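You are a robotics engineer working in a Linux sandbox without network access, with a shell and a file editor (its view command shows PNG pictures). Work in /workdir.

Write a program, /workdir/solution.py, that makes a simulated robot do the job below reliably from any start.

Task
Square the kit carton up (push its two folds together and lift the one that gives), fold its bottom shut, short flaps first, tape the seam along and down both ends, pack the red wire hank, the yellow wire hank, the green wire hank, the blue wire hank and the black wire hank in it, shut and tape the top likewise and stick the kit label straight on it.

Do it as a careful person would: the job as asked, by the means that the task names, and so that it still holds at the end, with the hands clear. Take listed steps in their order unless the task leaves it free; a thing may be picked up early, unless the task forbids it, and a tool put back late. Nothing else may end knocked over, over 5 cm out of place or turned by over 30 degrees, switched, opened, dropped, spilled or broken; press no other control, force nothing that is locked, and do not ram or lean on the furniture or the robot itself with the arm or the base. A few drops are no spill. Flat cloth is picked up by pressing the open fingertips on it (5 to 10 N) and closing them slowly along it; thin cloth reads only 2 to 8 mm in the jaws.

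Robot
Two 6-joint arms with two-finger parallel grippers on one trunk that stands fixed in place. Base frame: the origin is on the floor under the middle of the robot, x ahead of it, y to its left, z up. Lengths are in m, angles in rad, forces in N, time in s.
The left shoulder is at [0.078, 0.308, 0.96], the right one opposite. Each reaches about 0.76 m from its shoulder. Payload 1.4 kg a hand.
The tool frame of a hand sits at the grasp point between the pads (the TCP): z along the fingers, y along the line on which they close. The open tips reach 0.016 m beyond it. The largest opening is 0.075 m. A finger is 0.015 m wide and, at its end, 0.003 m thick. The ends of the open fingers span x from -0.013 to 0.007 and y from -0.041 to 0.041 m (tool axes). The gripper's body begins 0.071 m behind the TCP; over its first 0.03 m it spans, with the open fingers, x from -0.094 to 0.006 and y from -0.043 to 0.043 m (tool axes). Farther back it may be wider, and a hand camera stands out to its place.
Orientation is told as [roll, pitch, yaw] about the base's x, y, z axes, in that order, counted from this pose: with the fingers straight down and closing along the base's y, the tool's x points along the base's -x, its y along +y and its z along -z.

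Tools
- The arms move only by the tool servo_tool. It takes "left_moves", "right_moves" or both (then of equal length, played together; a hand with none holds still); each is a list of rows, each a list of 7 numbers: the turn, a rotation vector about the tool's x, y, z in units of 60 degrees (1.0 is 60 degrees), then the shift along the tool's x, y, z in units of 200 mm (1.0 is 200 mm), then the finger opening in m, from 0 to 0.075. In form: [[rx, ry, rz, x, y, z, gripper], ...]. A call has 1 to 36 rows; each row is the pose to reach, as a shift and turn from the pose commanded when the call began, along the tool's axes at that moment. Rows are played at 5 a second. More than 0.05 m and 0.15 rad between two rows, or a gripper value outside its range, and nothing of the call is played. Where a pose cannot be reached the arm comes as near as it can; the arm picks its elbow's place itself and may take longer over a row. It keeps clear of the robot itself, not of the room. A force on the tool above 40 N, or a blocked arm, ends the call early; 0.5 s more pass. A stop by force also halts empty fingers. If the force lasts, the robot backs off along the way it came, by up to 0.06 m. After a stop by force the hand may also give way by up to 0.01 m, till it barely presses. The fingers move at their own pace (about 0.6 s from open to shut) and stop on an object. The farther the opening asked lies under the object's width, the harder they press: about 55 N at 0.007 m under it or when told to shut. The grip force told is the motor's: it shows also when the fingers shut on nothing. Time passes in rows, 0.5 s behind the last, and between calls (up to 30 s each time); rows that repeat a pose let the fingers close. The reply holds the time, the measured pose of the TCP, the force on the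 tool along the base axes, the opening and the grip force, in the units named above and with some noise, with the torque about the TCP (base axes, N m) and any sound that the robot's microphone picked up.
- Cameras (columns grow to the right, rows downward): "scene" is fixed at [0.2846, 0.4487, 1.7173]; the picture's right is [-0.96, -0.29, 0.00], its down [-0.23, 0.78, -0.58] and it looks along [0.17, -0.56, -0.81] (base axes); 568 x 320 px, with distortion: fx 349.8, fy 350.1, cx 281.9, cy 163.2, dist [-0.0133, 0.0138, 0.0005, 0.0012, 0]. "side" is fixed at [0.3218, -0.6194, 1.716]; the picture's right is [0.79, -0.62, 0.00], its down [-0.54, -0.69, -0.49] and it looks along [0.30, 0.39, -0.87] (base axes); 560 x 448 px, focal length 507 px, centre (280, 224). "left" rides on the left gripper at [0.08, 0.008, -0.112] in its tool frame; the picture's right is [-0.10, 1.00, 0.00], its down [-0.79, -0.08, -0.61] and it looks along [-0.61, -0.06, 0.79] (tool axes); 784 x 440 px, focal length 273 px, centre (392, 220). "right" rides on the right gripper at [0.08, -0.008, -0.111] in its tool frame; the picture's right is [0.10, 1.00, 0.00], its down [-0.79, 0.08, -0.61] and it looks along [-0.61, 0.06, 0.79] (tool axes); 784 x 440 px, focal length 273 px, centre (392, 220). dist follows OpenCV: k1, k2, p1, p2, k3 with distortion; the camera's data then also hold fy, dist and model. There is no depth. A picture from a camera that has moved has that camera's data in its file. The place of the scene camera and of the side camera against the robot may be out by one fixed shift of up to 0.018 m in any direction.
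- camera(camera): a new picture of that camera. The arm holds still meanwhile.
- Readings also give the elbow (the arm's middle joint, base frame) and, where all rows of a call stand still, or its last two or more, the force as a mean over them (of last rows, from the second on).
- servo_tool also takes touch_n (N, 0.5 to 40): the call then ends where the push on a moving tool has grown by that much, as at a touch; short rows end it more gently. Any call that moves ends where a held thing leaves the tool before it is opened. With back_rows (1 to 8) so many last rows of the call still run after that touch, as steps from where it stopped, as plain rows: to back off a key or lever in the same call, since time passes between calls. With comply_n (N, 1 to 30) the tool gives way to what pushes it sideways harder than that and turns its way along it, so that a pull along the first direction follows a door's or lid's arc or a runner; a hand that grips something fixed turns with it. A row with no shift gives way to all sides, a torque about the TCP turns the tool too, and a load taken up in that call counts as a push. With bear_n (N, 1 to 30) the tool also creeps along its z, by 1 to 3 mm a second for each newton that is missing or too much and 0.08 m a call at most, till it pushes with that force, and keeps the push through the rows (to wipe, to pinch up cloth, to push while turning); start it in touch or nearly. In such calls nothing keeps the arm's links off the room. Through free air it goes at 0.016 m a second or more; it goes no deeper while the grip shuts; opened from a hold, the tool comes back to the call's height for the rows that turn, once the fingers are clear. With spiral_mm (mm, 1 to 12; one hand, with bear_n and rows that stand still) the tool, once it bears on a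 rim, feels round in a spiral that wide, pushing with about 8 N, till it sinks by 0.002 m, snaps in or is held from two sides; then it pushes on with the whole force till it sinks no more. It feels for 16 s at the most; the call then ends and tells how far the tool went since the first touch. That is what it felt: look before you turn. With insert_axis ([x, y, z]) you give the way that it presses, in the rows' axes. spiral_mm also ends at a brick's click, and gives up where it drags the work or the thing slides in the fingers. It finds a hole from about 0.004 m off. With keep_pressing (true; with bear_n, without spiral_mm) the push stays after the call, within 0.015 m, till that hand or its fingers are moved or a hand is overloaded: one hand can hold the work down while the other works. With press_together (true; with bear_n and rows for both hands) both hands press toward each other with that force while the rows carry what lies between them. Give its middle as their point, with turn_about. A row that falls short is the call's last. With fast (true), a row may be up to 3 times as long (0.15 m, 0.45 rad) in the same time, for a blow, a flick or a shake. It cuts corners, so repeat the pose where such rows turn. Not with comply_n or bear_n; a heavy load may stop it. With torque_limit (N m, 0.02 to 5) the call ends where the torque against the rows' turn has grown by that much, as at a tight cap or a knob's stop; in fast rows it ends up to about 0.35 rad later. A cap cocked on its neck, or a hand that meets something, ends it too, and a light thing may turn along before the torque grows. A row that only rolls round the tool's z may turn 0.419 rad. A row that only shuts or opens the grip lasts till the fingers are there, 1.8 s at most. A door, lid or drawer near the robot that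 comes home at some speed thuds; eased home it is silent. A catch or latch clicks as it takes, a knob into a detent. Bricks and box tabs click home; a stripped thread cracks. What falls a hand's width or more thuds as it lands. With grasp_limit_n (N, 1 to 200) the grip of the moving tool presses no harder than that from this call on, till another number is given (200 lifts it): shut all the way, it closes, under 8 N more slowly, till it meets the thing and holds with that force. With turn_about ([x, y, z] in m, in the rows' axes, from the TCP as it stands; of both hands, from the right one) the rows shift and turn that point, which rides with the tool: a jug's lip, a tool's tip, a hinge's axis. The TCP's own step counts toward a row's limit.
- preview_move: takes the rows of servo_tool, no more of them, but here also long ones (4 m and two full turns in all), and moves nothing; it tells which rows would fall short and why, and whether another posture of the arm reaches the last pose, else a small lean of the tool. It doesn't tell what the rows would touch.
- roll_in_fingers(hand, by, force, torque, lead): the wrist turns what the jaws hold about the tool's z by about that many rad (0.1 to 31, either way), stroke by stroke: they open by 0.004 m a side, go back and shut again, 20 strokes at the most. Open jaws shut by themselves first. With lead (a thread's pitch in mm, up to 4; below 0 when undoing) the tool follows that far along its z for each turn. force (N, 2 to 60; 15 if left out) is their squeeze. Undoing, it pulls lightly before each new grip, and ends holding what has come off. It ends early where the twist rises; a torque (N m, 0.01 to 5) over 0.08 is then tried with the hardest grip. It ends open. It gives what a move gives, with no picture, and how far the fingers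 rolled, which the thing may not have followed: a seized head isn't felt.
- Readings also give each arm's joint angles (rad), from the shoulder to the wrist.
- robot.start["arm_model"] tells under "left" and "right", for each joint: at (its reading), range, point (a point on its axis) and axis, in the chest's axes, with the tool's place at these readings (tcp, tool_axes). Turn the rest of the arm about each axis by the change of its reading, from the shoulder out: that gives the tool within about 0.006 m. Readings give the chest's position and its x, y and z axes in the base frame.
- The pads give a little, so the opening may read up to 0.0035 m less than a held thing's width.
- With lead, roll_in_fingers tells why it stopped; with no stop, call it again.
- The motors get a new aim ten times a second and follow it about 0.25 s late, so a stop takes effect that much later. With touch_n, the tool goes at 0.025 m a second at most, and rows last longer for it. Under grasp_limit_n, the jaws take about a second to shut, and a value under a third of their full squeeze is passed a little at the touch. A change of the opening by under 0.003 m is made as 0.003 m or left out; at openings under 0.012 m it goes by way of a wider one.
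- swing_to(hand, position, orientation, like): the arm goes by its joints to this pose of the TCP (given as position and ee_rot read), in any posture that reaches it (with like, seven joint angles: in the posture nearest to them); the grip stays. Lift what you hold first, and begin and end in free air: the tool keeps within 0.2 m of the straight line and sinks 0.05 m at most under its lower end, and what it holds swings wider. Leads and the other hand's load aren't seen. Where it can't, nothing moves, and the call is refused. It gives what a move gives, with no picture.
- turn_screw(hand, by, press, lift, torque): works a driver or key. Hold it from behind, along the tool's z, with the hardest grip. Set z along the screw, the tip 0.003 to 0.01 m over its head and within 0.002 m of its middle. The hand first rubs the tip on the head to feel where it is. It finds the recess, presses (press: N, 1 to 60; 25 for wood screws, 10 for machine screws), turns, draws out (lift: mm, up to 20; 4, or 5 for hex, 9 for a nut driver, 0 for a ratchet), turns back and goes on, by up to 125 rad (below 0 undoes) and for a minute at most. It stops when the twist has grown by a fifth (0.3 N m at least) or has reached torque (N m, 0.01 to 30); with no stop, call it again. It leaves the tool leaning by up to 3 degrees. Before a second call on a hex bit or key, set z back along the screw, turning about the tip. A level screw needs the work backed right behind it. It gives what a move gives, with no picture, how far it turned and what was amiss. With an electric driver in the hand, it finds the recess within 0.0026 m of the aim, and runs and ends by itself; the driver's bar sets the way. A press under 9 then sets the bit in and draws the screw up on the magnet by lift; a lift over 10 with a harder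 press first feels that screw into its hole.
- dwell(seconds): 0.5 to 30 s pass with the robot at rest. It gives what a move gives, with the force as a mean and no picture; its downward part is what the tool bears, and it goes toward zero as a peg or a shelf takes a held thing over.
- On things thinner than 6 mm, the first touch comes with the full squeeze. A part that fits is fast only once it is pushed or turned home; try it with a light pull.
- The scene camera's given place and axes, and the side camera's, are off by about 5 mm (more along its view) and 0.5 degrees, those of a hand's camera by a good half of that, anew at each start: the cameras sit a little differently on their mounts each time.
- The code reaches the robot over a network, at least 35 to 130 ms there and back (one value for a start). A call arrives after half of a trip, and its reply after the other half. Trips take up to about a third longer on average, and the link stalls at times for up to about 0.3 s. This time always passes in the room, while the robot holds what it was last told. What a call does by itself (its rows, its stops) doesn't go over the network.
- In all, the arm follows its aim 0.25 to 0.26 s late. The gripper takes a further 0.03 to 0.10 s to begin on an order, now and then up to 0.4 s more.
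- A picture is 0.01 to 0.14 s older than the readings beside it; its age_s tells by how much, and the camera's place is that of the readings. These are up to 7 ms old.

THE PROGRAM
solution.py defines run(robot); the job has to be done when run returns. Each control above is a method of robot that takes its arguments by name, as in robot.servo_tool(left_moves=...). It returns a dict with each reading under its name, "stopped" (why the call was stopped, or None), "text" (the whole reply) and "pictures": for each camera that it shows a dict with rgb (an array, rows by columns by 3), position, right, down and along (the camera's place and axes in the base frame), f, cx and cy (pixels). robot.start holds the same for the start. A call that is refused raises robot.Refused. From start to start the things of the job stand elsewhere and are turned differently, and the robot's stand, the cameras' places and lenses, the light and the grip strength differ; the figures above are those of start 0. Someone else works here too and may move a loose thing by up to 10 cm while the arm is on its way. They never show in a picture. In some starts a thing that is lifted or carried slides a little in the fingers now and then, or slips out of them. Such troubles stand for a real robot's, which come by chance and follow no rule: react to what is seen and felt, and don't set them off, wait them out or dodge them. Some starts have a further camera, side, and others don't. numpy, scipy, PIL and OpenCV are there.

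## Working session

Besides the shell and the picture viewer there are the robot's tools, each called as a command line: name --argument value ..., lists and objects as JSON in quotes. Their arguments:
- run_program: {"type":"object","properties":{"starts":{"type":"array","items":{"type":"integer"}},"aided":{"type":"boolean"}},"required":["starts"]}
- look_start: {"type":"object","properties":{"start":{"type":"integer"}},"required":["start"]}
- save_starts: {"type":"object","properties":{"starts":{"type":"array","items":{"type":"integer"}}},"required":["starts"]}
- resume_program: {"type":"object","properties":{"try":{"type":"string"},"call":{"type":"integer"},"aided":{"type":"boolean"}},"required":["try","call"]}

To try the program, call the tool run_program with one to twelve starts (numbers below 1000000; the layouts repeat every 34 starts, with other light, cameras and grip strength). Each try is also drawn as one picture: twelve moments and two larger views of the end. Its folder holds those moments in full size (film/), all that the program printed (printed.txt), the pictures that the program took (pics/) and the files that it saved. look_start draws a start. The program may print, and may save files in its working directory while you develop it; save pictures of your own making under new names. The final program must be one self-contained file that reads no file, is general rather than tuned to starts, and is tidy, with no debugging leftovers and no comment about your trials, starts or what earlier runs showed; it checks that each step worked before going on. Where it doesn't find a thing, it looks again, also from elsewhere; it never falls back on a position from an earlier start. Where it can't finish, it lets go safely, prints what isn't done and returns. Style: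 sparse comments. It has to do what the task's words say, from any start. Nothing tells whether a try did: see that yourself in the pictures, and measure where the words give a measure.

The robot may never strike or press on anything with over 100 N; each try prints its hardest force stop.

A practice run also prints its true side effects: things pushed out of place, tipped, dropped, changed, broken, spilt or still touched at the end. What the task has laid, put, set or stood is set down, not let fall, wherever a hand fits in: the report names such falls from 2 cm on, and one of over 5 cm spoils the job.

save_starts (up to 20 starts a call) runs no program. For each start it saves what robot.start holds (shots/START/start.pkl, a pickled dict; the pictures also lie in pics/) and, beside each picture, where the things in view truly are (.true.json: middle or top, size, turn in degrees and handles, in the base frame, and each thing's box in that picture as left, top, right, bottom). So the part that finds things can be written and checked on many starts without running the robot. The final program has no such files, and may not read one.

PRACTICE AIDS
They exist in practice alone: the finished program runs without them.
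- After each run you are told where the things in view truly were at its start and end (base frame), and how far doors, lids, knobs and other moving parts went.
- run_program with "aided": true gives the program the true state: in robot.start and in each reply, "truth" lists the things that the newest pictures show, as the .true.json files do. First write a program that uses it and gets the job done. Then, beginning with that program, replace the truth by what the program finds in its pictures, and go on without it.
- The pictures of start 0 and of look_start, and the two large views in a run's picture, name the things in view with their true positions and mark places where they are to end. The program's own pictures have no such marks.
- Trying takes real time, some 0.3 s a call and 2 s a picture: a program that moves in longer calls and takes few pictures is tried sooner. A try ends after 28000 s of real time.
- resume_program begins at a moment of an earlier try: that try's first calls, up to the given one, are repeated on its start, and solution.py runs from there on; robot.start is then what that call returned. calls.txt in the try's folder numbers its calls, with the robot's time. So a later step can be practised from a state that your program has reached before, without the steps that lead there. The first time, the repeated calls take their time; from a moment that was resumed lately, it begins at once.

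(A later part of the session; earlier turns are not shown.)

run_program --starts '[20]' --aided true

```text
start 20: the program ran to its end; ended at 75 s after 59 calls; force stops 0; side effects: none; picture: runs/032_start20/film.png
truly, at the start (base frame, m): kit carton middle [0.497, -0.132, 0.742], turned -83.0 degrees; wire hank middle [0.654, -0.028, 0.753], turned -131.0 degrees; kit carton inside top [0.458, -0.137, 0.813], turned -83.0 degrees; wire hank middle [0.385, 0.316, 0.753], turned -86.0 degrees; wire hank middle [0.45, 0.219, 0.753], turned 1.0 degrees; wire hank middle [0.305, -0.012, 0.753], turned -104.0 degrees; wire hank middle [0.444, 0.095, 0.753], turned 32.0 degrees; kit label middle [0.598, 0.134, 0.815], turned -96.0 degrees; kit carton left bottom flap middle [0.416, -0.112, 0.748], turned to 0.0 degrees (shut 90.0, open 0.0); kit carton front bottom flap middle [0.416, -0.142, 0.742], turned to 0.0 degrees (shut 90.0, open 0.0); kit carton back bottom flap middle [0.434, -0.281, 0.751], turned to 0.0 degrees (shut 90.0, open 0.0); kit carton left wall middle [0.493, -0.102, 0.748], turned to 2.0 degrees (shut 90.0, open 0.0); kit carton right bottom flap middle [0.442, -0.31, 0.744], turned to -0.0 degrees (shut 90.0, open 0.0); kit carton back wall middle [0.515, -0.27, 0.751], turned to 178.0 degrees (shut 90.0, open 0.0); kit carton right wall middle [0.518, -0.3, 0.744], turned to 2.0 degrees (shut 90.0, open 0.0); kit carton left top flap middle [0.57, -0.092, 0.748], turned to 0.0 degrees (shut 90.0, open 0.0)
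truly, at the end (base frame, m): kit carton middle [0.491, -0.111, 0.742], turned -85.0 degrees; wire hank middle [0.654, -0.028, 0.753], turned -131.0 degrees; kit carton inside top [0.451, -0.115, 0.813], turned -85.0 degrees; wire hank middle [0.385, 0.316, 0.753], turned -86.0 degrees; wire hank middle [0.45, 0.219, 0.753], turned 1.0 degrees; wire hank middle [0.305, -0.012, 0.753], turned -104.0 degrees; wire hank middle [0.444, 0.095, 0.753], turned 32.0 degrees; kit label middle [0.598, 0.134, 0.815], turned -96.0 degrees; kit carton right wall middle [0.506, -0.281, 0.744], turned to 2.0 degrees (shut 90.0, open 0.0); kit carton left wall middle [0.488, -0.081, 0.748], turned to 2.0 degrees (shut 90.0, open 0.0); kit carton left bottom flap middle [0.411, -0.088, 0.748], turned to 0.0 degrees (shut 90.0, open 0.0); kit carton back wall middle [0.503, -0.25, 0.751], turned to 178.0 degrees (shut 90.0, open 0.0); kit carton right bottom flap middle [0.429, -0.287, 0.744], turned to -0.0 degrees (shut 90.0, open 0.0); kit carton left top flap middle [0.565, -0.074, 0.748], turned to 0.0 degrees (shut 90.0, open 0.0); kit carton front bottom flap middle [0.41, -0.118, 0.742], turned to 0.0 degrees (shut 90.0, open 0.0); kit carton back top flap middle [0.584, -0.243, 0.751], turned to 0.0 degrees (shut 90.0, open 0.0)
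truly, parts that move: kit carton left bottom flap turns from 90 (shut) to 0 (open) degrees: 0 at the start, 0 to 0 on the way, 0 at the end; kit carton front bottom flap turns from 90 (shut) to 0 (open) degrees: 0 at the start, 0 to 0 on the way, 0 at the end; kit carton back bottom flap turns from 90 (shut) to 0 (open) degrees: 0 at the start, 0 to 0 on the way, 0 at the end; kit carton left wall turns from 90 (shut) to 0 (open) degrees: 2 at the start, 2 to 2 on the way, 2 at the end; kit carton right bottom flap turns from 90 (shut) to 0 (open) degrees: -0 at the start, -0 to -0 on the way, -0 at the end; kit carton back wall turns from 90 (shut) to 0 (open) degrees: 178 at the start, 178 to 178 on the way, 178 at the end; kit carton right wall turns from 90 (shut) to 0 (open) degrees: 2 at the start, 2 to 2 on the way, 2 at the end; kit carton left top flap turns from 90 (shut) to 0 (open) degrees: 0 at the start, 0 to 0 on the way, 0 at the end
```

```bash
cd /workdir; grep -v ' cam \|CHECK\|==' runs/032_start20/log.txt | sed 's/ o0.0 / /g; s/\]\[[-0-9. ]*\] F/] F/g'
```

```text
#2 t3.8  L[0.473 -0.009 0.774] F[1. 0. 4.] e[-2 1 1][0 0 0] R[0.521 -0.397 0.777] F[1. -1. 3.] e[-1 -3 2][0 0 -1]
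      C[0.497, -0.132, 0.742] yaw-83.0 tilt0 LW=2 RW=2
#3 t4.8  L[0.476 -0.011 0.775] F[1. 0. 5.] e[1 -1 3][0 0 0] R[0.523 -0.393 0.776] F[-2. -1. 4.] e[1 0 2][0 0 0]
#4 t5.9  L[0.476 -0.011 0.774] F[-8. 5. 3.] e[1 -1 2][0 0 0] R[0.522 -0.394 0.775] F[-0. -2. 4.] e[1 0 0][0 0 0]
#5 t6.9  L[0.475 -0.01 0.77 ] F[-9. 5. 3.] e[0 0 -2][0 0 0]
#6 t8.3  L[0.472 -0.009 0.758] F[-6. 5. 12.] e[-3 1 5][1 1 0] R[0.518 -0.393 0.756] F[4. -3. 8.] e[-3 1 2][0 1 0]
#7 t9.6  L[0.472 -0.008 0.759] F[8. -2. 4.] e[0 0 1][0 0 0] R[0.519 -0.393 0.757] F[6. -4. 6.] e[0 -1 -2][0 0 0]
#8 t10.6  R[0.519 -0.393 0.758] F[11. -4. -0.] e[1 -1 -1][0 0 0]
#9 t11.6  R[0.519 -0.391 0.759] F[-1. -1. -2.] e[1 1 -1][0 0 0]
#10 t12.7  R[0.518 -0.391 0.759] F[-2. -0. -3.] e[0 1 0][0 0 0]
#11 t14.9  R[0.517 -0.37 0.759] F[11. -6. -1.] e[3 -16 0][-4 -1 -1]
      C[0.497, -0.129, 0.742] yaw-83.0 tilt0 LW=2 RW=2
#12 t16.1  L[0.471 -0.01 0.76 ] F[5. 4. 4.] e[-1 -2 2][0 0 0] R[0.509 -0.352 0.758] F[-11. 0. 4.] e[-8 18 -1][3 1 1]
      C[0.496, -0.11, 0.742] yaw-84.0 tilt0 LW=2 RW=2
#13 t17.4  L[0.471 -0.012 0.762] F[4. 8. 4.] e[-1 -4 4][0 0 0] R[0.509 -0.349 0.758] F[-9. -6. 3.] e[-8 21 -1][3 2 1]
#14 t18.4  L[0.471 -0.012 0.762] F[4. 8. 4.] e[-1 -4 4][0 0 0] R[0.507 -0.349 0.762] F[0. -10. -5.] e[-10 21 -9][3 2 1]
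#15 t19.4  L[0.471 -0.014 0.763] F[3. 15. 4.] e[-1 -6 5][-1 0 0] R[0.506 -0.347 0.763] F[2. -15. -6.] e[-11 24 -8][4 3 1]
      C[0.495, -0.11, 0.743] yaw-85.0 tilt0 LW=2 RW=2
#16 t20.4  L[0.471 -0.014 0.763] F[2. 14. 4.] e[-1 -6 5][-1 0 0] R[0.506 -0.347 0.77 ] F[1. -14. -5.] e[-11 23 -9][4 3 1]
      C[0.495, -0.11, 0.745] yaw-85.0 tilt2 LW=2 RW=2
RESULT 8 0.003 20 0.02 2.0
#17 t21.9  L[0.472 -0.008 0.759] F[6. -2. 3.] e[0 0 1][0 0 0] R[0.509 -0.357 0.757] F[0. 0. 4.] e[-8 13 -2][3 2 1]
      C[0.496, -0.11, 0.742] yaw-84.0 tilt0 LW=2 RW=2
#18 t23.5  L[0.472 -0.008 0.759] F[7. -3. 3.] e[0 0 1][0 0 0] R[0.52 -0.399 0.758] F[-9. 5. 2.] e[1 -3 -4][-1 -1 -1]
#19 t24.7  R[0.518 -0.394 0.76 ] F[-12. 6. 2.] e[-1 3 -2][0 0 0]
#20 t25.8  R[0.519 -0.396 0.761] F[-14. 6. 3.] e[0 0 0][0 0 0]
#21 t28.0  R[0.516 -0.361 0.758] F[13. -7. -3.] e[2 -3 -4][-1 0 0]
#22 t29.2  L[0.471 -0.01 0.76 ] F[3. 3. 4.] e[-1 -2 2][0 0 0] R[0.515 -0.355 0.757] F[-12. 1. 3.] e[-1 6 -1][0 0 1]
      C[0.495, -0.11, 0.742] yaw-84.0 tilt0 LW=2 RW=2
#23 t30.5  L[0.471 -0.012 0.762] F[1. 10. 3.] e[-1 -4 4][0 0 0] R[0.516 -0.351 0.757] F[-8. -6. 3.] e[0 10 -1][1 0 1]
      C[0.496, -0.11, 0.742] yaw-84.0 tilt0 LW=2 RW=2
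#24 t31.5  L[0.471 -0.012 0.762] F[1. 10. 4.] e[-1 -4 4][0 0 0] R[0.515 -0.352 0.763] F[2. -11. -5.] e[-1 9 -7][1 1 1]
      C[0.495, -0.11, 0.743] yaw-84.0 tilt1 LW=2 RW=2
#25 t32.5  L[0.471 -0.014 0.763] F[4. 14. 4.] e[-1 -6 5][-1 0 0] R[0.514 -0.349 0.764] F[3. -16. -6.] e[-2 12 -6][1 1 1]
#26 t33.6  L[0.471 -0.014 0.763] F[3. 14. 3.] e[-1 -6 5][-1 0 0] R[0.513 -0.349 0.774] F[1. -15. -5.] e[-3 12 -4][1 1 1]
      C[0.495, -0.11, 0.746] yaw-84.0 tilt3 LW=2 RW=2
RESULT 25 0.007 20 0.02 2.0
#27 t35.0  L[0.472 -0.008 0.759] F[8. -3. 4.] e[0 0 1][0 0 0] R[0.515 -0.358 0.756] F[2. -2. 5.] e[-1 4 -2][0 1 1]
      C[0.495, -0.11, 0.742] yaw-84.0 tilt0 LW=2 RW=2
#28 t36.4  L[0.472 -0.008 0.759] F[6. -3. 3.] e[-1 0 1][0 0 0] R[0.521 -0.399 0.756] F[-9. 4. 4.] e[2 -3 -4][0 -1 0]
#29 t37.5  R[0.522 -0.394 0.761] F[-3. -0. -3.] e[3 2 1][0 0 0]
#30 t38.5  R[0.521 -0.397 0.761] F[10. -3. -2.] e[3 -1 1][0 0 0]
#31 t39.5  R[0.52 -0.397 0.76 ] F[6. -2. -1.] e[1 -1 0][0 0 0]
#32 t41.7  R[0.516 -0.37 0.758] F[12. -8. -1.] e[2 -12 -2][-3 0 0]
#33 t43.0  L[0.471 -0.01 0.76 ] F[0. 4. 4.] e[-1 -2 2][0 0 0] R[0.511 -0.356 0.758] F[-12. 2. 3.] e[-5 14 0][2 2 1]
      C[0.494, -0.11, 0.742] yaw-84.0 tilt0 LW=2 RW=2
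#34 t44.2  L[0.471 -0.012 0.762] F[1. 11. 4.] e[-1 -4 4][0 -1 0] R[0.51 -0.353 0.758] F[-7. -6. 3.] e[-6 17 0][2 2 1]
#35 t45.2  L[0.471 -0.012 0.762] F[1. 10. 5.] e[-1 -4 4][0 -1 0] R[0.507 -0.353 0.761] F[0. -9. -6.] e[-9 17 -9][3 3 1]
      C[0.493, -0.11, 0.742] yaw-85.0 tilt0 LW=2 RW=2
#36 t46.2  L[0.471 -0.014 0.763] F[1. 16. 4.] e[-1 -6 5][-1 -1 0] R[0.507 -0.351 0.764] F[8. -16. -4.] e[-9 19 -6][3 3 1]
      C[0.493, -0.11, 0.743] yaw-85.0 tilt1 LW=2 RW=2
#37 t47.3  L[0.471 -0.014 0.763] F[2. 16. 4.] e[-1 -6 5][-1 -1 0] R[0.506 -0.351 0.77 ] F[3. -15. -4.] e[-10 19 -7][3 3 1]
      C[0.493, -0.11, 0.745] yaw-85.0 tilt2 LW=2 RW=2
RESULT 25 0.005 20 0.02 2.0
#38 t48.7  L[0.471 -0.008 0.76 ] F[2. 0. 3.] e[-1 0 2][0 -1 0] R[0.509 -0.361 0.757] F[1. -1. 5.] e[-7 9 -1][2 1 0]
      C[0.493, -0.111, 0.742] yaw-85.0 tilt0 LW=2 RW=2
#39 t49.9  L[0.471 -0.008 0.76 ] F[1. -0. 4.] e[-1 0 2][0 0 0] R[0.521 -0.396 0.762] F[-11. 4. 3.] e[3 0 -2][1 -1 0]
#40 t51.0  R[0.519 -0.394 0.763] F[-14. 7. 1.] e[0 2 -1][0 0 0]
#41 t52.0  R[0.519 -0.397 0.764] F[-14. 7. 3.] e[0 -1 0][0 0 0]
#42 t54.2  R[0.514 -0.361 0.757] F[13. -6. -3.] e[0 -3 -7][-1 1 0]
#43 t55.4  L[0.471 -0.01 0.76 ] F[-1. 5. 4.] e[-1 -2 2][0 -1 0] R[0.513 -0.355 0.756] F[-2. -3. 3.] e[-2 6 -1][0 1 1]
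      C[0.493, -0.11, 0.742] yaw-85.0 tilt0 LW=2 RW=2
#44 t56.7  L[0.471 -0.012 0.762] F[-0. 9. 4.] e[-2 -4 4][0 -1 0] R[0.512 -0.352 0.756] F[4. -12. 4.] e[-2 9 -1][1 1 1]
#45 t57.7  L[0.471 -0.012 0.762] F[1. 10. 5.] e[-2 -4 4][0 -1 0] R[0.512 -0.352 0.762] F[1. -10. -5.] e[-2 9 -8][1 1 1]
      C[0.493, -0.11, 0.743] yaw-85.0 tilt1 LW=2 RW=2
#46 t58.8  L[0.471 -0.014 0.763] F[-2. 16. 4.] e[-1 -5 5][0 -1 0] R[0.512 -0.35 0.767] F[9. -18. -4.] e[-2 12 -2][1 1 1]
      C[0.493, -0.11, 0.744] yaw-85.0 tilt2 LW=2 RW=2
#47 t59.8  L[0.471 -0.014 0.763] F[-1. 16. 4.] e[-1 -5 5][0 -1 0] R[0.511 -0.349 0.775] F[6. -16. -4.] e[-3 12 -3][1 1 1]
      C[0.493, -0.11, 0.747] yaw-85.0 tilt3 LW=2 RW=2
RESULT 25 0.009 20 0.02 2.0
#48 t61.2  L[0.472 -0.008 0.76 ] F[3. -0. 2.] e[0 1 2][0 -1 0] R[0.512 -0.358 0.756] F[-0. -1. 4.] e[-2 3 -1][1 1 1]
      C[0.492, -0.111, 0.742] yaw-85.0 tilt0 LW=2 RW=2
#49 t62.6  L[0.472 -0.008 0.76 ] F[3. -2. 2.] e[0 1 2][0 -1 0] R[0.52 -0.399 0.756] F[-6. 2. 5.] e[1 -3 -1][0 0 0]
#50 t63.6  R[0.52 -0.398 0.757] F[6. -3. -0.] e[1 -1 0][0 0 0]
#51 t64.7  R[0.52 -0.397 0.757] F[-1. -1. 0.] e[1 -1 0][0 0 0]
#52 t65.7  R[0.519 -0.397 0.757] F[-0. -2. 1.] e[1 -1 0][0 0 0]
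#53 t67.9  R[0.519 -0.375 0.758] F[11. -8. 1.] e[5 -16 1][-3 -1 0]
#54 t69.2  L[0.471 -0.01 0.761] F[3. 4. 5.] e[-1 -2 3][0 -1 0] R[0.512 -0.356 0.757] F[-13. 2. 3.] e[-7 18 -1][2 2 1]
      C[0.491, -0.111, 0.742] yaw-85.0 tilt0 LW=2 RW=2
#55 t70.4  L[0.471 -0.012 0.762] F[1. 9. 5.] e[-1 -4 4][0 -1 0] R[0.511 -0.353 0.757] F[-6. -7. 3.] e[-8 21 0][3 3 1]
      C[0.491, -0.11, 0.742] yaw-85.0 tilt0 LW=2 RW=2
#56 t71.5  L[0.471 -0.012 0.762] F[1. 10. 4.] e[-1 -4 4][0 -1 0] R[0.511 -0.353 0.762] F[3. -10. -6.] e[-8 21 -7][3 3 1]
      C[0.49, -0.111, 0.743] yaw-85.0 tilt1 LW=2 RW=2
#57 t72.5  L[0.471 -0.014 0.763] F[0. 15. 4.] e[-1 -6 5][0 -1 0] R[0.51 -0.351 0.763] F[3. -15. -4.] e[-9 23 -6][3 3 1]
      C[0.49, -0.11, 0.743] yaw-85.0 tilt1 LW=2 RW=2
#58 t73.5  L[0.471 -0.014 0.763] F[1. 15. 5.] e[-1 -6 5][0 -1 0] R[0.509 -0.351 0.771] F[3. -13. -4.] e[-10 24 -6][3 3 1]
      C[0.49, -0.11, 0.746] yaw-85.0 tilt2 LW=2 RW=2
RESULT 25 0.002 20 0.02 2.0
#59 t75.0  L[0.471 -0.009 0.76 ] F[2. 0. 4.] e[-1 0 2][1 -1 0] R[0.513 -0.362 0.756] F[-1. 0. 5.] e[-6 13 -2][2 2 1]
      C[0.491, -0.111, 0.742] yaw-85.0 tilt0 LW=2 RW=2
```

```bash
cd /workdir; ls; ls dev runs | head -80; cat solution.py; cat dev/job.py; cat dev/devrun.py
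```

```text
dev
out
pics
runs
shots
solution.py
start0
dev:
__pycache__
ba_gun.py
devrun.py
dry.py
dry0.sh
geo.py
gunx.py
harness.py
job.py
kin.py
ls.py
motion.py
ortho.py
sheet.py
t1.py
t2.py
t3.py
t4.py
t5.py
t6.py
t7.py
t8.py

runs:
003_start0
004_start30
005_start9
006_start9
007_start20
008_start20
009_start20
010_start20
011_start20
012_start20
013_start20
014_start20
015_start20
016_start20
017_start20
018_start20
019_start20
020_start20
021_start20
022_start20
023_start20
024_start20
025_start20
026_start20
027_start20
028_start20
029_start20
030_start20
031_start20
032_start20
import sys; sys.path.insert(0,'/workdir/dev')
from devrun import *
def trial(job,lean,h):
    rig,L,R=job.rig,job.left,job.right; log=job.eyes.log
    c,u,l0,r0,stop,ram0=job.state; v=np.cross(Z,u)
    ram=tool_axes(leaning(-u,lean)+0.3*v,y=-u)
    t0=r0+ram0@TIP; t0=t0+u*(((l0+stop@TIP)-t0)@u+0.346)
    hold=(l0,stop,0,-4*Z)
    rig.move({L:[hold],R:[tip(t0+0.03*u+0.012*Z,ram,0),tip(t0+0.03*u+h*Z,ram,0)]}); rig.settle(R,tol=0.001)
    rig.move({R:[tip(t0-0.008*u+h*Z,ram,0)]},step=0.006)
    r1=R.pos
    for f,up in ((7,0),(14,0),(14,0.012),(20,0.012),(20,0.02)):
        rig.move({L:[(l0,stop,0,(f-2)*u-5*Z)],R:[(r1+up*Z,ram,0,-f*u)]},hold=1)
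        if wall(log)>3.5 or norm(R.pos-r1)>0.03: break
    print('RESULT',lean,h,f,up,wall(log))
    rig.move({L:[hold],R:[(r1,ram,0,-2*u)]},hold=1)
def run(robot):
    play(robot,['plant',(trial,8,0.003),(trial,25,0.007),(trial,25,0.005),(trial,25,0.009),(trial,25,0.002)])
from motion import *

LONG, WIDE, HIGH, FLAP, BOARD = 0.2, 0.14, 0.091, 0.07, 0.0035
TIP = vec(-0.003, 0, 0.016)
rad = np.radians


def az(degrees):
    return vec(np.cos(rad(degrees)), np.sin(rad(degrees)), 0)


def leaning(toward, degrees):
    """Finger direction: down, tipped toward a level direction."""
    return toward * np.sin(rad(degrees)) - Z * np.cos(rad(degrees))


def tip(p, R, g=None, push=None):
    return p - R @ TIP, R, g, push


class Job:
    def __init__(self, rig, eyes):
        self.rig, self.eyes = rig, eyes
        self.left, self.right = rig.left, rig.right

    def plant(self):
        rig, L, R = self.rig, self.left, self.right
        c, u = self.eyes.flat()
        v = np.cross(Z, u)
        stop = tool_axes(leaning(u, 33) + 0.25 * v, y=-u) @ turn(Z, -0.25)
        ram = tool_axes(leaning(-u, 10) + 0.3 * v, y=-u)
        a, b = c - 0.116 * u, c + 0.26 * u
        rig.move({L: [tip(a + h * Z, stop, 0) for h in (0.12, 0.02)], R: [tip(b + h * Z, ram, 0) for h in (0.12, 0.02)]})
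        rig.settle(L, R)
        rig.move({L: [tip(a, stop, 0, -3 * Z)], R: [tip(b, ram, 0, -2 * Z)]}, step=0.008)
        self.state = c, u, L.pos, R.pos, stop, ram
from harness import *
from job import *
class Truth:
    def __init__(s,log,rig): s.log,s.rig=log,rig
    def note(s,*cams): looks(s.rig,*(cams or ('left','right')))
    def flat(s):
        looks(s.rig,'scene'); c,u,v=carton_truth(s.log); return c,u
    def lying(s):
        c,u=s.flat(); return c,u,wall(s.log)
    def box(s):
        looks(s.rig,'scene'); c,a,w,F=walls(s.log); return c,a,wall(s.log)
def play(robot,steps,ck=None,eyes=Truth):
    log,rig,extra=begin(robot,ck); job=Job(rig,eyes(log,rig)); vars(job).update(extra)
    for st in steps:
        print('==',st); name,*args=st if isinstance(st,tuple) else (st,)
        (name(job,*args) if callable(name) else getattr(job,name)(*args))
        save(log,rig,**{k:v for k,v in vars(job).items() if k not in('rig','eyes','left','right')})
    return job
```

```bash
cd /workdir; cat dev/kin.py dev/motion.py
```

```text
import numpy as np
from scipy.spatial.transform import Rotation

X, Y, Z = np.eye(3)
DOWN = np.diag([-1.0, 1.0, -1.0])
TABLE = 0.74
SIDES = {'left': 1, 'right': -1}
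UPPER, FORE, FORE_BEND, WRIST = 0.264, 0.25224, 0.24017, 0.074
WRIST_TO_TCP = np.array([0.044, 0.0, 0.1663])
Q_LOW = np.array([-2.58, -1.536, 0.035, -1.536, -1.536, -2.06])
Q_HIGH = np.array([2.58, 2.059, 3.054, 1.536, 1.536, 2.06])


def vec(*a):
    return np.array(a, float)


def norm(v):
    return float(np.linalg.norm(v))


def unit(v):
    return np.asarray(v, float) / (norm(v) + 1e-12)


def wrap(a):
    return (a + np.pi) % (2 * np.pi) - np.pi


def turn(axis, angle):
    x, y, z = unit(axis)
    k = np.array([[0, -z, y], [z, 0, -x], [-y, x, 0]])
    return np.eye(3) + np.sin(angle) * k + (1 - np.cos(angle)) * k @ k


def exp_rot(rv):
    return turn(rv, norm(rv))


def log_rot(R):
    return Rotation.from_matrix(R).as_rotvec()


def from_rpy(rpy):
    return Rotation.from_euler('xyz', rpy).as_matrix() @ DOWN


def to_rpy(R):
    return Rotation.from_matrix(R @ DOWN).as_euler('xyz')


def tool_axes(z, y=None, x=None):
    z = unit(z)
    if y is None:
        y = np.cross(z, x)
    y = unit(y - z * np.dot(y, z))
    return np.column_stack([np.cross(y, z), y, z])


def joints_read(side, reading):
    q = np.delete(np.array(reading, float), 2)
    q[4] -= np.pi / 2
    return q * vec(-1, 1, 1, 1, -1, -1) if side == 'left' else q


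def joints_told(side, q):
    q = q * vec(-1, 1, 1, 1, -1, -1) if side == 'left' else np.array(q)
    q[4] += np.pi / 2
    return np.insert(q, 2, 0.0).tolist()


def chain(side, q):
    """Shoulder, elbow, two wrist points, the TCP and the tool's axes."""
    out = vec(np.cos(q[0]), np.sin(q[0]), 0)
    pts = [vec(0.06, 0.3 * SIDES[side], 0.96) + 0.02 * out]
    pitch = q[1] + q[2] + q[3]
    for length, a in ((UPPER, q[1]), (FORE, q[1] + q[2] - FORE_BEND), (WRIST, pitch)):
        pts.append(pts[-1] + length * (np.sin(a) * out + np.cos(a) * Z))
    R = turn(Z, q[0]) @ turn(Y, pitch) @ turn(X, q[4]) @ turn(Z, q[5])
    return pts + [pts[-1] + R @ WRIST_TO_TCP], R


def ik(side, p, R):
    """Joint angles and their least distance from a limit (below 0: out of reach)."""
    w = p - R @ WRIST_TO_TCP - vec(0.06, 0.3 * SIDES[side], 0.96)
    yaw = np.arctan2(w[1], w[0])
    M = turn(Z, -yaw) @ R
    pitch = np.arctan2(M[0, 2], M[2, 2]) % (2 * np.pi)
    r = np.hypot(w[0], w[1]) - 0.02 - WRIST * np.sin(pitch)
    h = w[2] - WRIST * np.cos(pitch)
    d = np.hypot(r, h)
    bend = np.arccos(np.clip((d * d - UPPER ** 2 - FORE ** 2) / (2 * UPPER * FORE), -1, 1))
    q1 = np.arctan2(r, h) - np.arctan2(FORE * np.sin(bend), UPPER + FORE * np.cos(bend))
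    q2 = bend + FORE_BEND
    q = vec(yaw, q1, q2, wrap(pitch - q1 - q2), -np.arcsin(np.clip(M[1, 2], -1, 1)),
            np.arctan2(M[1, 0], M[1, 1]))
    return q, min((q - Q_LOW).min(), (Q_HIGH - q).min(), 8 * (UPPER + FORE - d))


def eased(side, p, R, most=0.45, spare=0.03):
    """R, pitched outward just as far as the arm needs to reach p."""
    across = np.cross(Z, p - vec(0.06, 0.3 * SIDES[side], 0))
    best, best_margin = R, ik(side, p, R)[1]
    for angle in np.arange(0.02, most, 0.02):
        if best_margin >= spare:
            break
        pitched = turn(across, -angle) @ R
        margin = ik(side, p, pitched)[1]
        if margin > best_margin + 0.005:
            best, best_margin = pitched, margin
    return best


def jacobian(side, q):
    pts, R = chain(side, q)
    across = vec(-np.sin(q[0]), np.cos(q[0]), 0)
    axes = [Z, across, across, across, (R @ turn(Z, -q[5]))[:, 0], R[:, 2]]
    pivots = [vec(0.06, 0.3 * SIDES[side], 0), *pts[:4], pts[3]]
    return np.array([[*np.cross(a, pts[4] - c), *a] for a, c in zip(axes, pivots)]).T
from kin import *

FRICTION_UP = vec(0.008, 0.018, 0.015, 0.020, 0.018, 0.013)
FRICTION_DOWN = vec(-0.007, -0.032, -0.017, -0.021, -0.018, -0.012)
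STIFFNESS = vec(80, 80, 80, 10, 10, 10)
OPEN = 0.075


class Failed(Exception):
    pass


class Hand:
    """One arm: its goal (p, R, g), the joint command that makes up for friction and load, and the readings."""

    def __init__(self, side, reply):
        self.side = side
        self.g = OPEN
        self.weight = None
        self.read(reply)
        self.resync()

    def read(self, reply):
        s = self.side
        self.pos = np.array(reply[s + '_position'], float)
        self.rot = from_rpy(reply[s + '_ee_rot'])
        self.q = ik(s, self.pos, self.rot)[0]
        self.force = np.array(reply.get(s + '_mean force', reply[s + '_wrist_force']), float)
        self.opening = reply[s + '_opening']

    def resync(self):
        self.p, self.R = self.pos, self.rot
        self.goal, self.command = self.q.copy(), self.q.copy()
        self.slack, self.trim, self.push = np.zeros((3, 6))

    def sag(self, q, push=None):
        """Joint offsets that carry what the hand holds and give a push at the TCP."""
        wrench = np.zeros(6)
        if self.weight:
            newtons, centre = self.weight
            wrench += np.r_[newtons * Z, np.cross(chain(self.side, q)[1] @ centre, newtons * Z)]
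        if push is not None:
            wrench[:len(push)] += push
        return jacobian(self.side, q).T @ wrench / STIFFNESS


def blend(a, b, t):
    return (a[0] + (b[0] - a[0]) * t, a[1] @ exp_rot(log_rot(a[1].T @ b[1]) * t), b[2], a[3] + (b[3] - a[3]) * t)


def tcp(side, q):
    pts, R = chain(side, q)
    return pts[4], R


class Rig:
    def __init__(self, robot):
        self.robot = robot
        self.left, self.right = Hand('left', robot.start), Hand('right', robot.start)

    def call(self, name, **args):
        reply = getattr(self.robot, name)(**args)
        if 'left_position' in reply:
            self.left.read(reply)
            self.right.read(reply)
        return reply

    def picture(self, camera):
        return self.call('camera', camera=camera)['pictures'][camera]

    def play(self, plans, **options):
        """plans: {hand: [(joint command, opening), ...]}. True if all of it was played."""
        rows = {h: [] for h in plans}
        last = {h: h.command for h in plans}
        for i in range(len(next(iter(plans.values())))):
            aim = {h: np.clip(plan[i][0], Q_LOW + 0.01, Q_HIGH - 0.01) for h, plan in plans.items()}
            ends = [(tcp(h.side, last[h]), tcp(h.side, aim[h])) for h in plans]
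            n = int(max(max(norm(b[0] - a[0]) / 0.046, norm(log_rot(a[1].T @ b[1])) / 0.14) for a, b in ends)) + 1
            for h in plans:
                rows[h] += [(last[h] + (aim[h] - last[h]) * (k + 1) / n, plans[h][i][1]) for k in range(n)]
            last = aim
        total = len(next(iter(rows.values())))
        size = int(np.ceil(total / np.ceil(total / 36)))
        for first in range(0, total, size):
            moves = {}
            for h in plans:
                p0, R0 = tcp(h.side, h.command)
                poses = [(*tcp(h.side, q), g) for q, g in rows[h][first:first + size]]
                moves[h.side + '_moves'] = [[*(log_rot(R0.T @ R) * 3 / np.pi).tolist(), *(R0.T @ (p - p0) * 5).tolist(),
                                             float(g)] for p, R, g in poses]
            reply = self.call('servo_tool', **moves, **options)
            for h in plans:
                h.command, h.g = rows[h][first:first + size][-1]
            if reply['stopped'] or 'out of reach' in reply['text']:
                for h in plans:
                    h.resync()
                return False
        return True

    def move(self, paths, step=0.03, swing=0.12, hold=1, push=None, **options):
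        """paths: {hand: [(p, R, g[, push]), ...]}, played together; None keeps a value."""
        poses = {h: [(h.p, h.R, h.g, h.push)] for h in paths}
        for i in range(max(map(len, paths.values()))):
            legs = {}
            for h, path in paths.items():
                a = poses[h][-1]
                b = path[i] if i < len(path) else a
                force = b[3] if len(b) > 3 else (push or {}).get(h)
                wrench = np.zeros(6) if force is None else np.r_[force, np.zeros(6 - len(force))]
                legs[h] = a, (*(old if new is None else new for old, new in zip(a[:3], b)), wrench)
            n = max(max(norm(b[0] - a[0]) / step, norm(log_rot(a[1].T @ b[1])) / swing) for a, b in legs.values())
            n = max(1, int(np.ceil(n - 1e-6)))
            for h, (a, b) in legs.items():
                poses[h] += [blend(a, b, (k + 1) / n) for k in range(n)]
        poses = {h: [(p, eased(h.side, p, R), *rest) for p, R, *rest in v] for h, v in poses.items()}
        solved = {h: [ik(h.side, *pose[:2]) for pose in v[1:]] for h, v in poses.items()}
        for h, v in solved.items():
            worst = int(np.argmin([margin for q, margin in v]))
            if v[worst][1] < -0.03:
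                raise Failed(f'the {h.side} hand cannot reach {poses[h][worst + 1][0].round(3)} {v[worst][0].round(2)}')
        plans = {}
        for h, v in solved.items():
            plans[h] = []
            for (q, margin), (p, R, g, wrench) in zip(v, poses[h][1:]):
                h.slack = np.clip(h.slack + 5 * (q - h.goal), FRICTION_DOWN, FRICTION_UP)
                h.goal, h.p, h.R, h.push = q, p, R, wrench
                plans[h].append((q + h.slack + h.trim + h.sag(q, wrench), g))
            plans[h] += plans[h][-1:] * hold
        return self.play(plans, **options)

    def go(self, hand, p=None, R=None, g=None, push=None, **options):
        return self.move({hand: [(None if p is None else np.array(p, float), R, g)]}, push={hand: push}, **options)

    def settle(self, *hands, tol=0.002, tries=3):
        """In free air, correct the command till the readings meet the goal."""
        for _ in range(tries):
            plans = {}
            for h in hands:
                if norm(h.pos - h.p) > tol or norm(log_rot(h.rot.T @ h.R)) > 8 * tol:
                    miss = h.goal - h.q
                    lead = h.command - h.q - h.sag(h.goal)
                    lead = np.where(miss > 0.002, np.maximum(lead, h.trim + 0.8 * FRICTION_UP), lead)
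                    lead = np.where(miss < -0.002, np.minimum(lead, h.trim + 0.8 * FRICTION_DOWN), lead)
                    h.slack = np.clip(lead - h.trim, FRICTION_DOWN, FRICTION_UP)
                    h.trim = np.clip(lead - h.slack, -0.06, 0.06)
                    plans[h] = [(h.goal + h.slack + h.trim + h.sag(h.goal), h.g)] * 2
            if not plans:
                return
            self.play(plans)

    def swing(self, hand, p, R):
        reply = self.call('swing_to', hand=hand.side, position=[float(v) for v in p], orientation=to_rpy(R).tolist())
        hand.resync()
        if not reply['stopped']:
            hand.p, hand.R = np.array(p, float), R
            hand.goal = hand.command = ik(hand.side, hand.p, R)[0]
```

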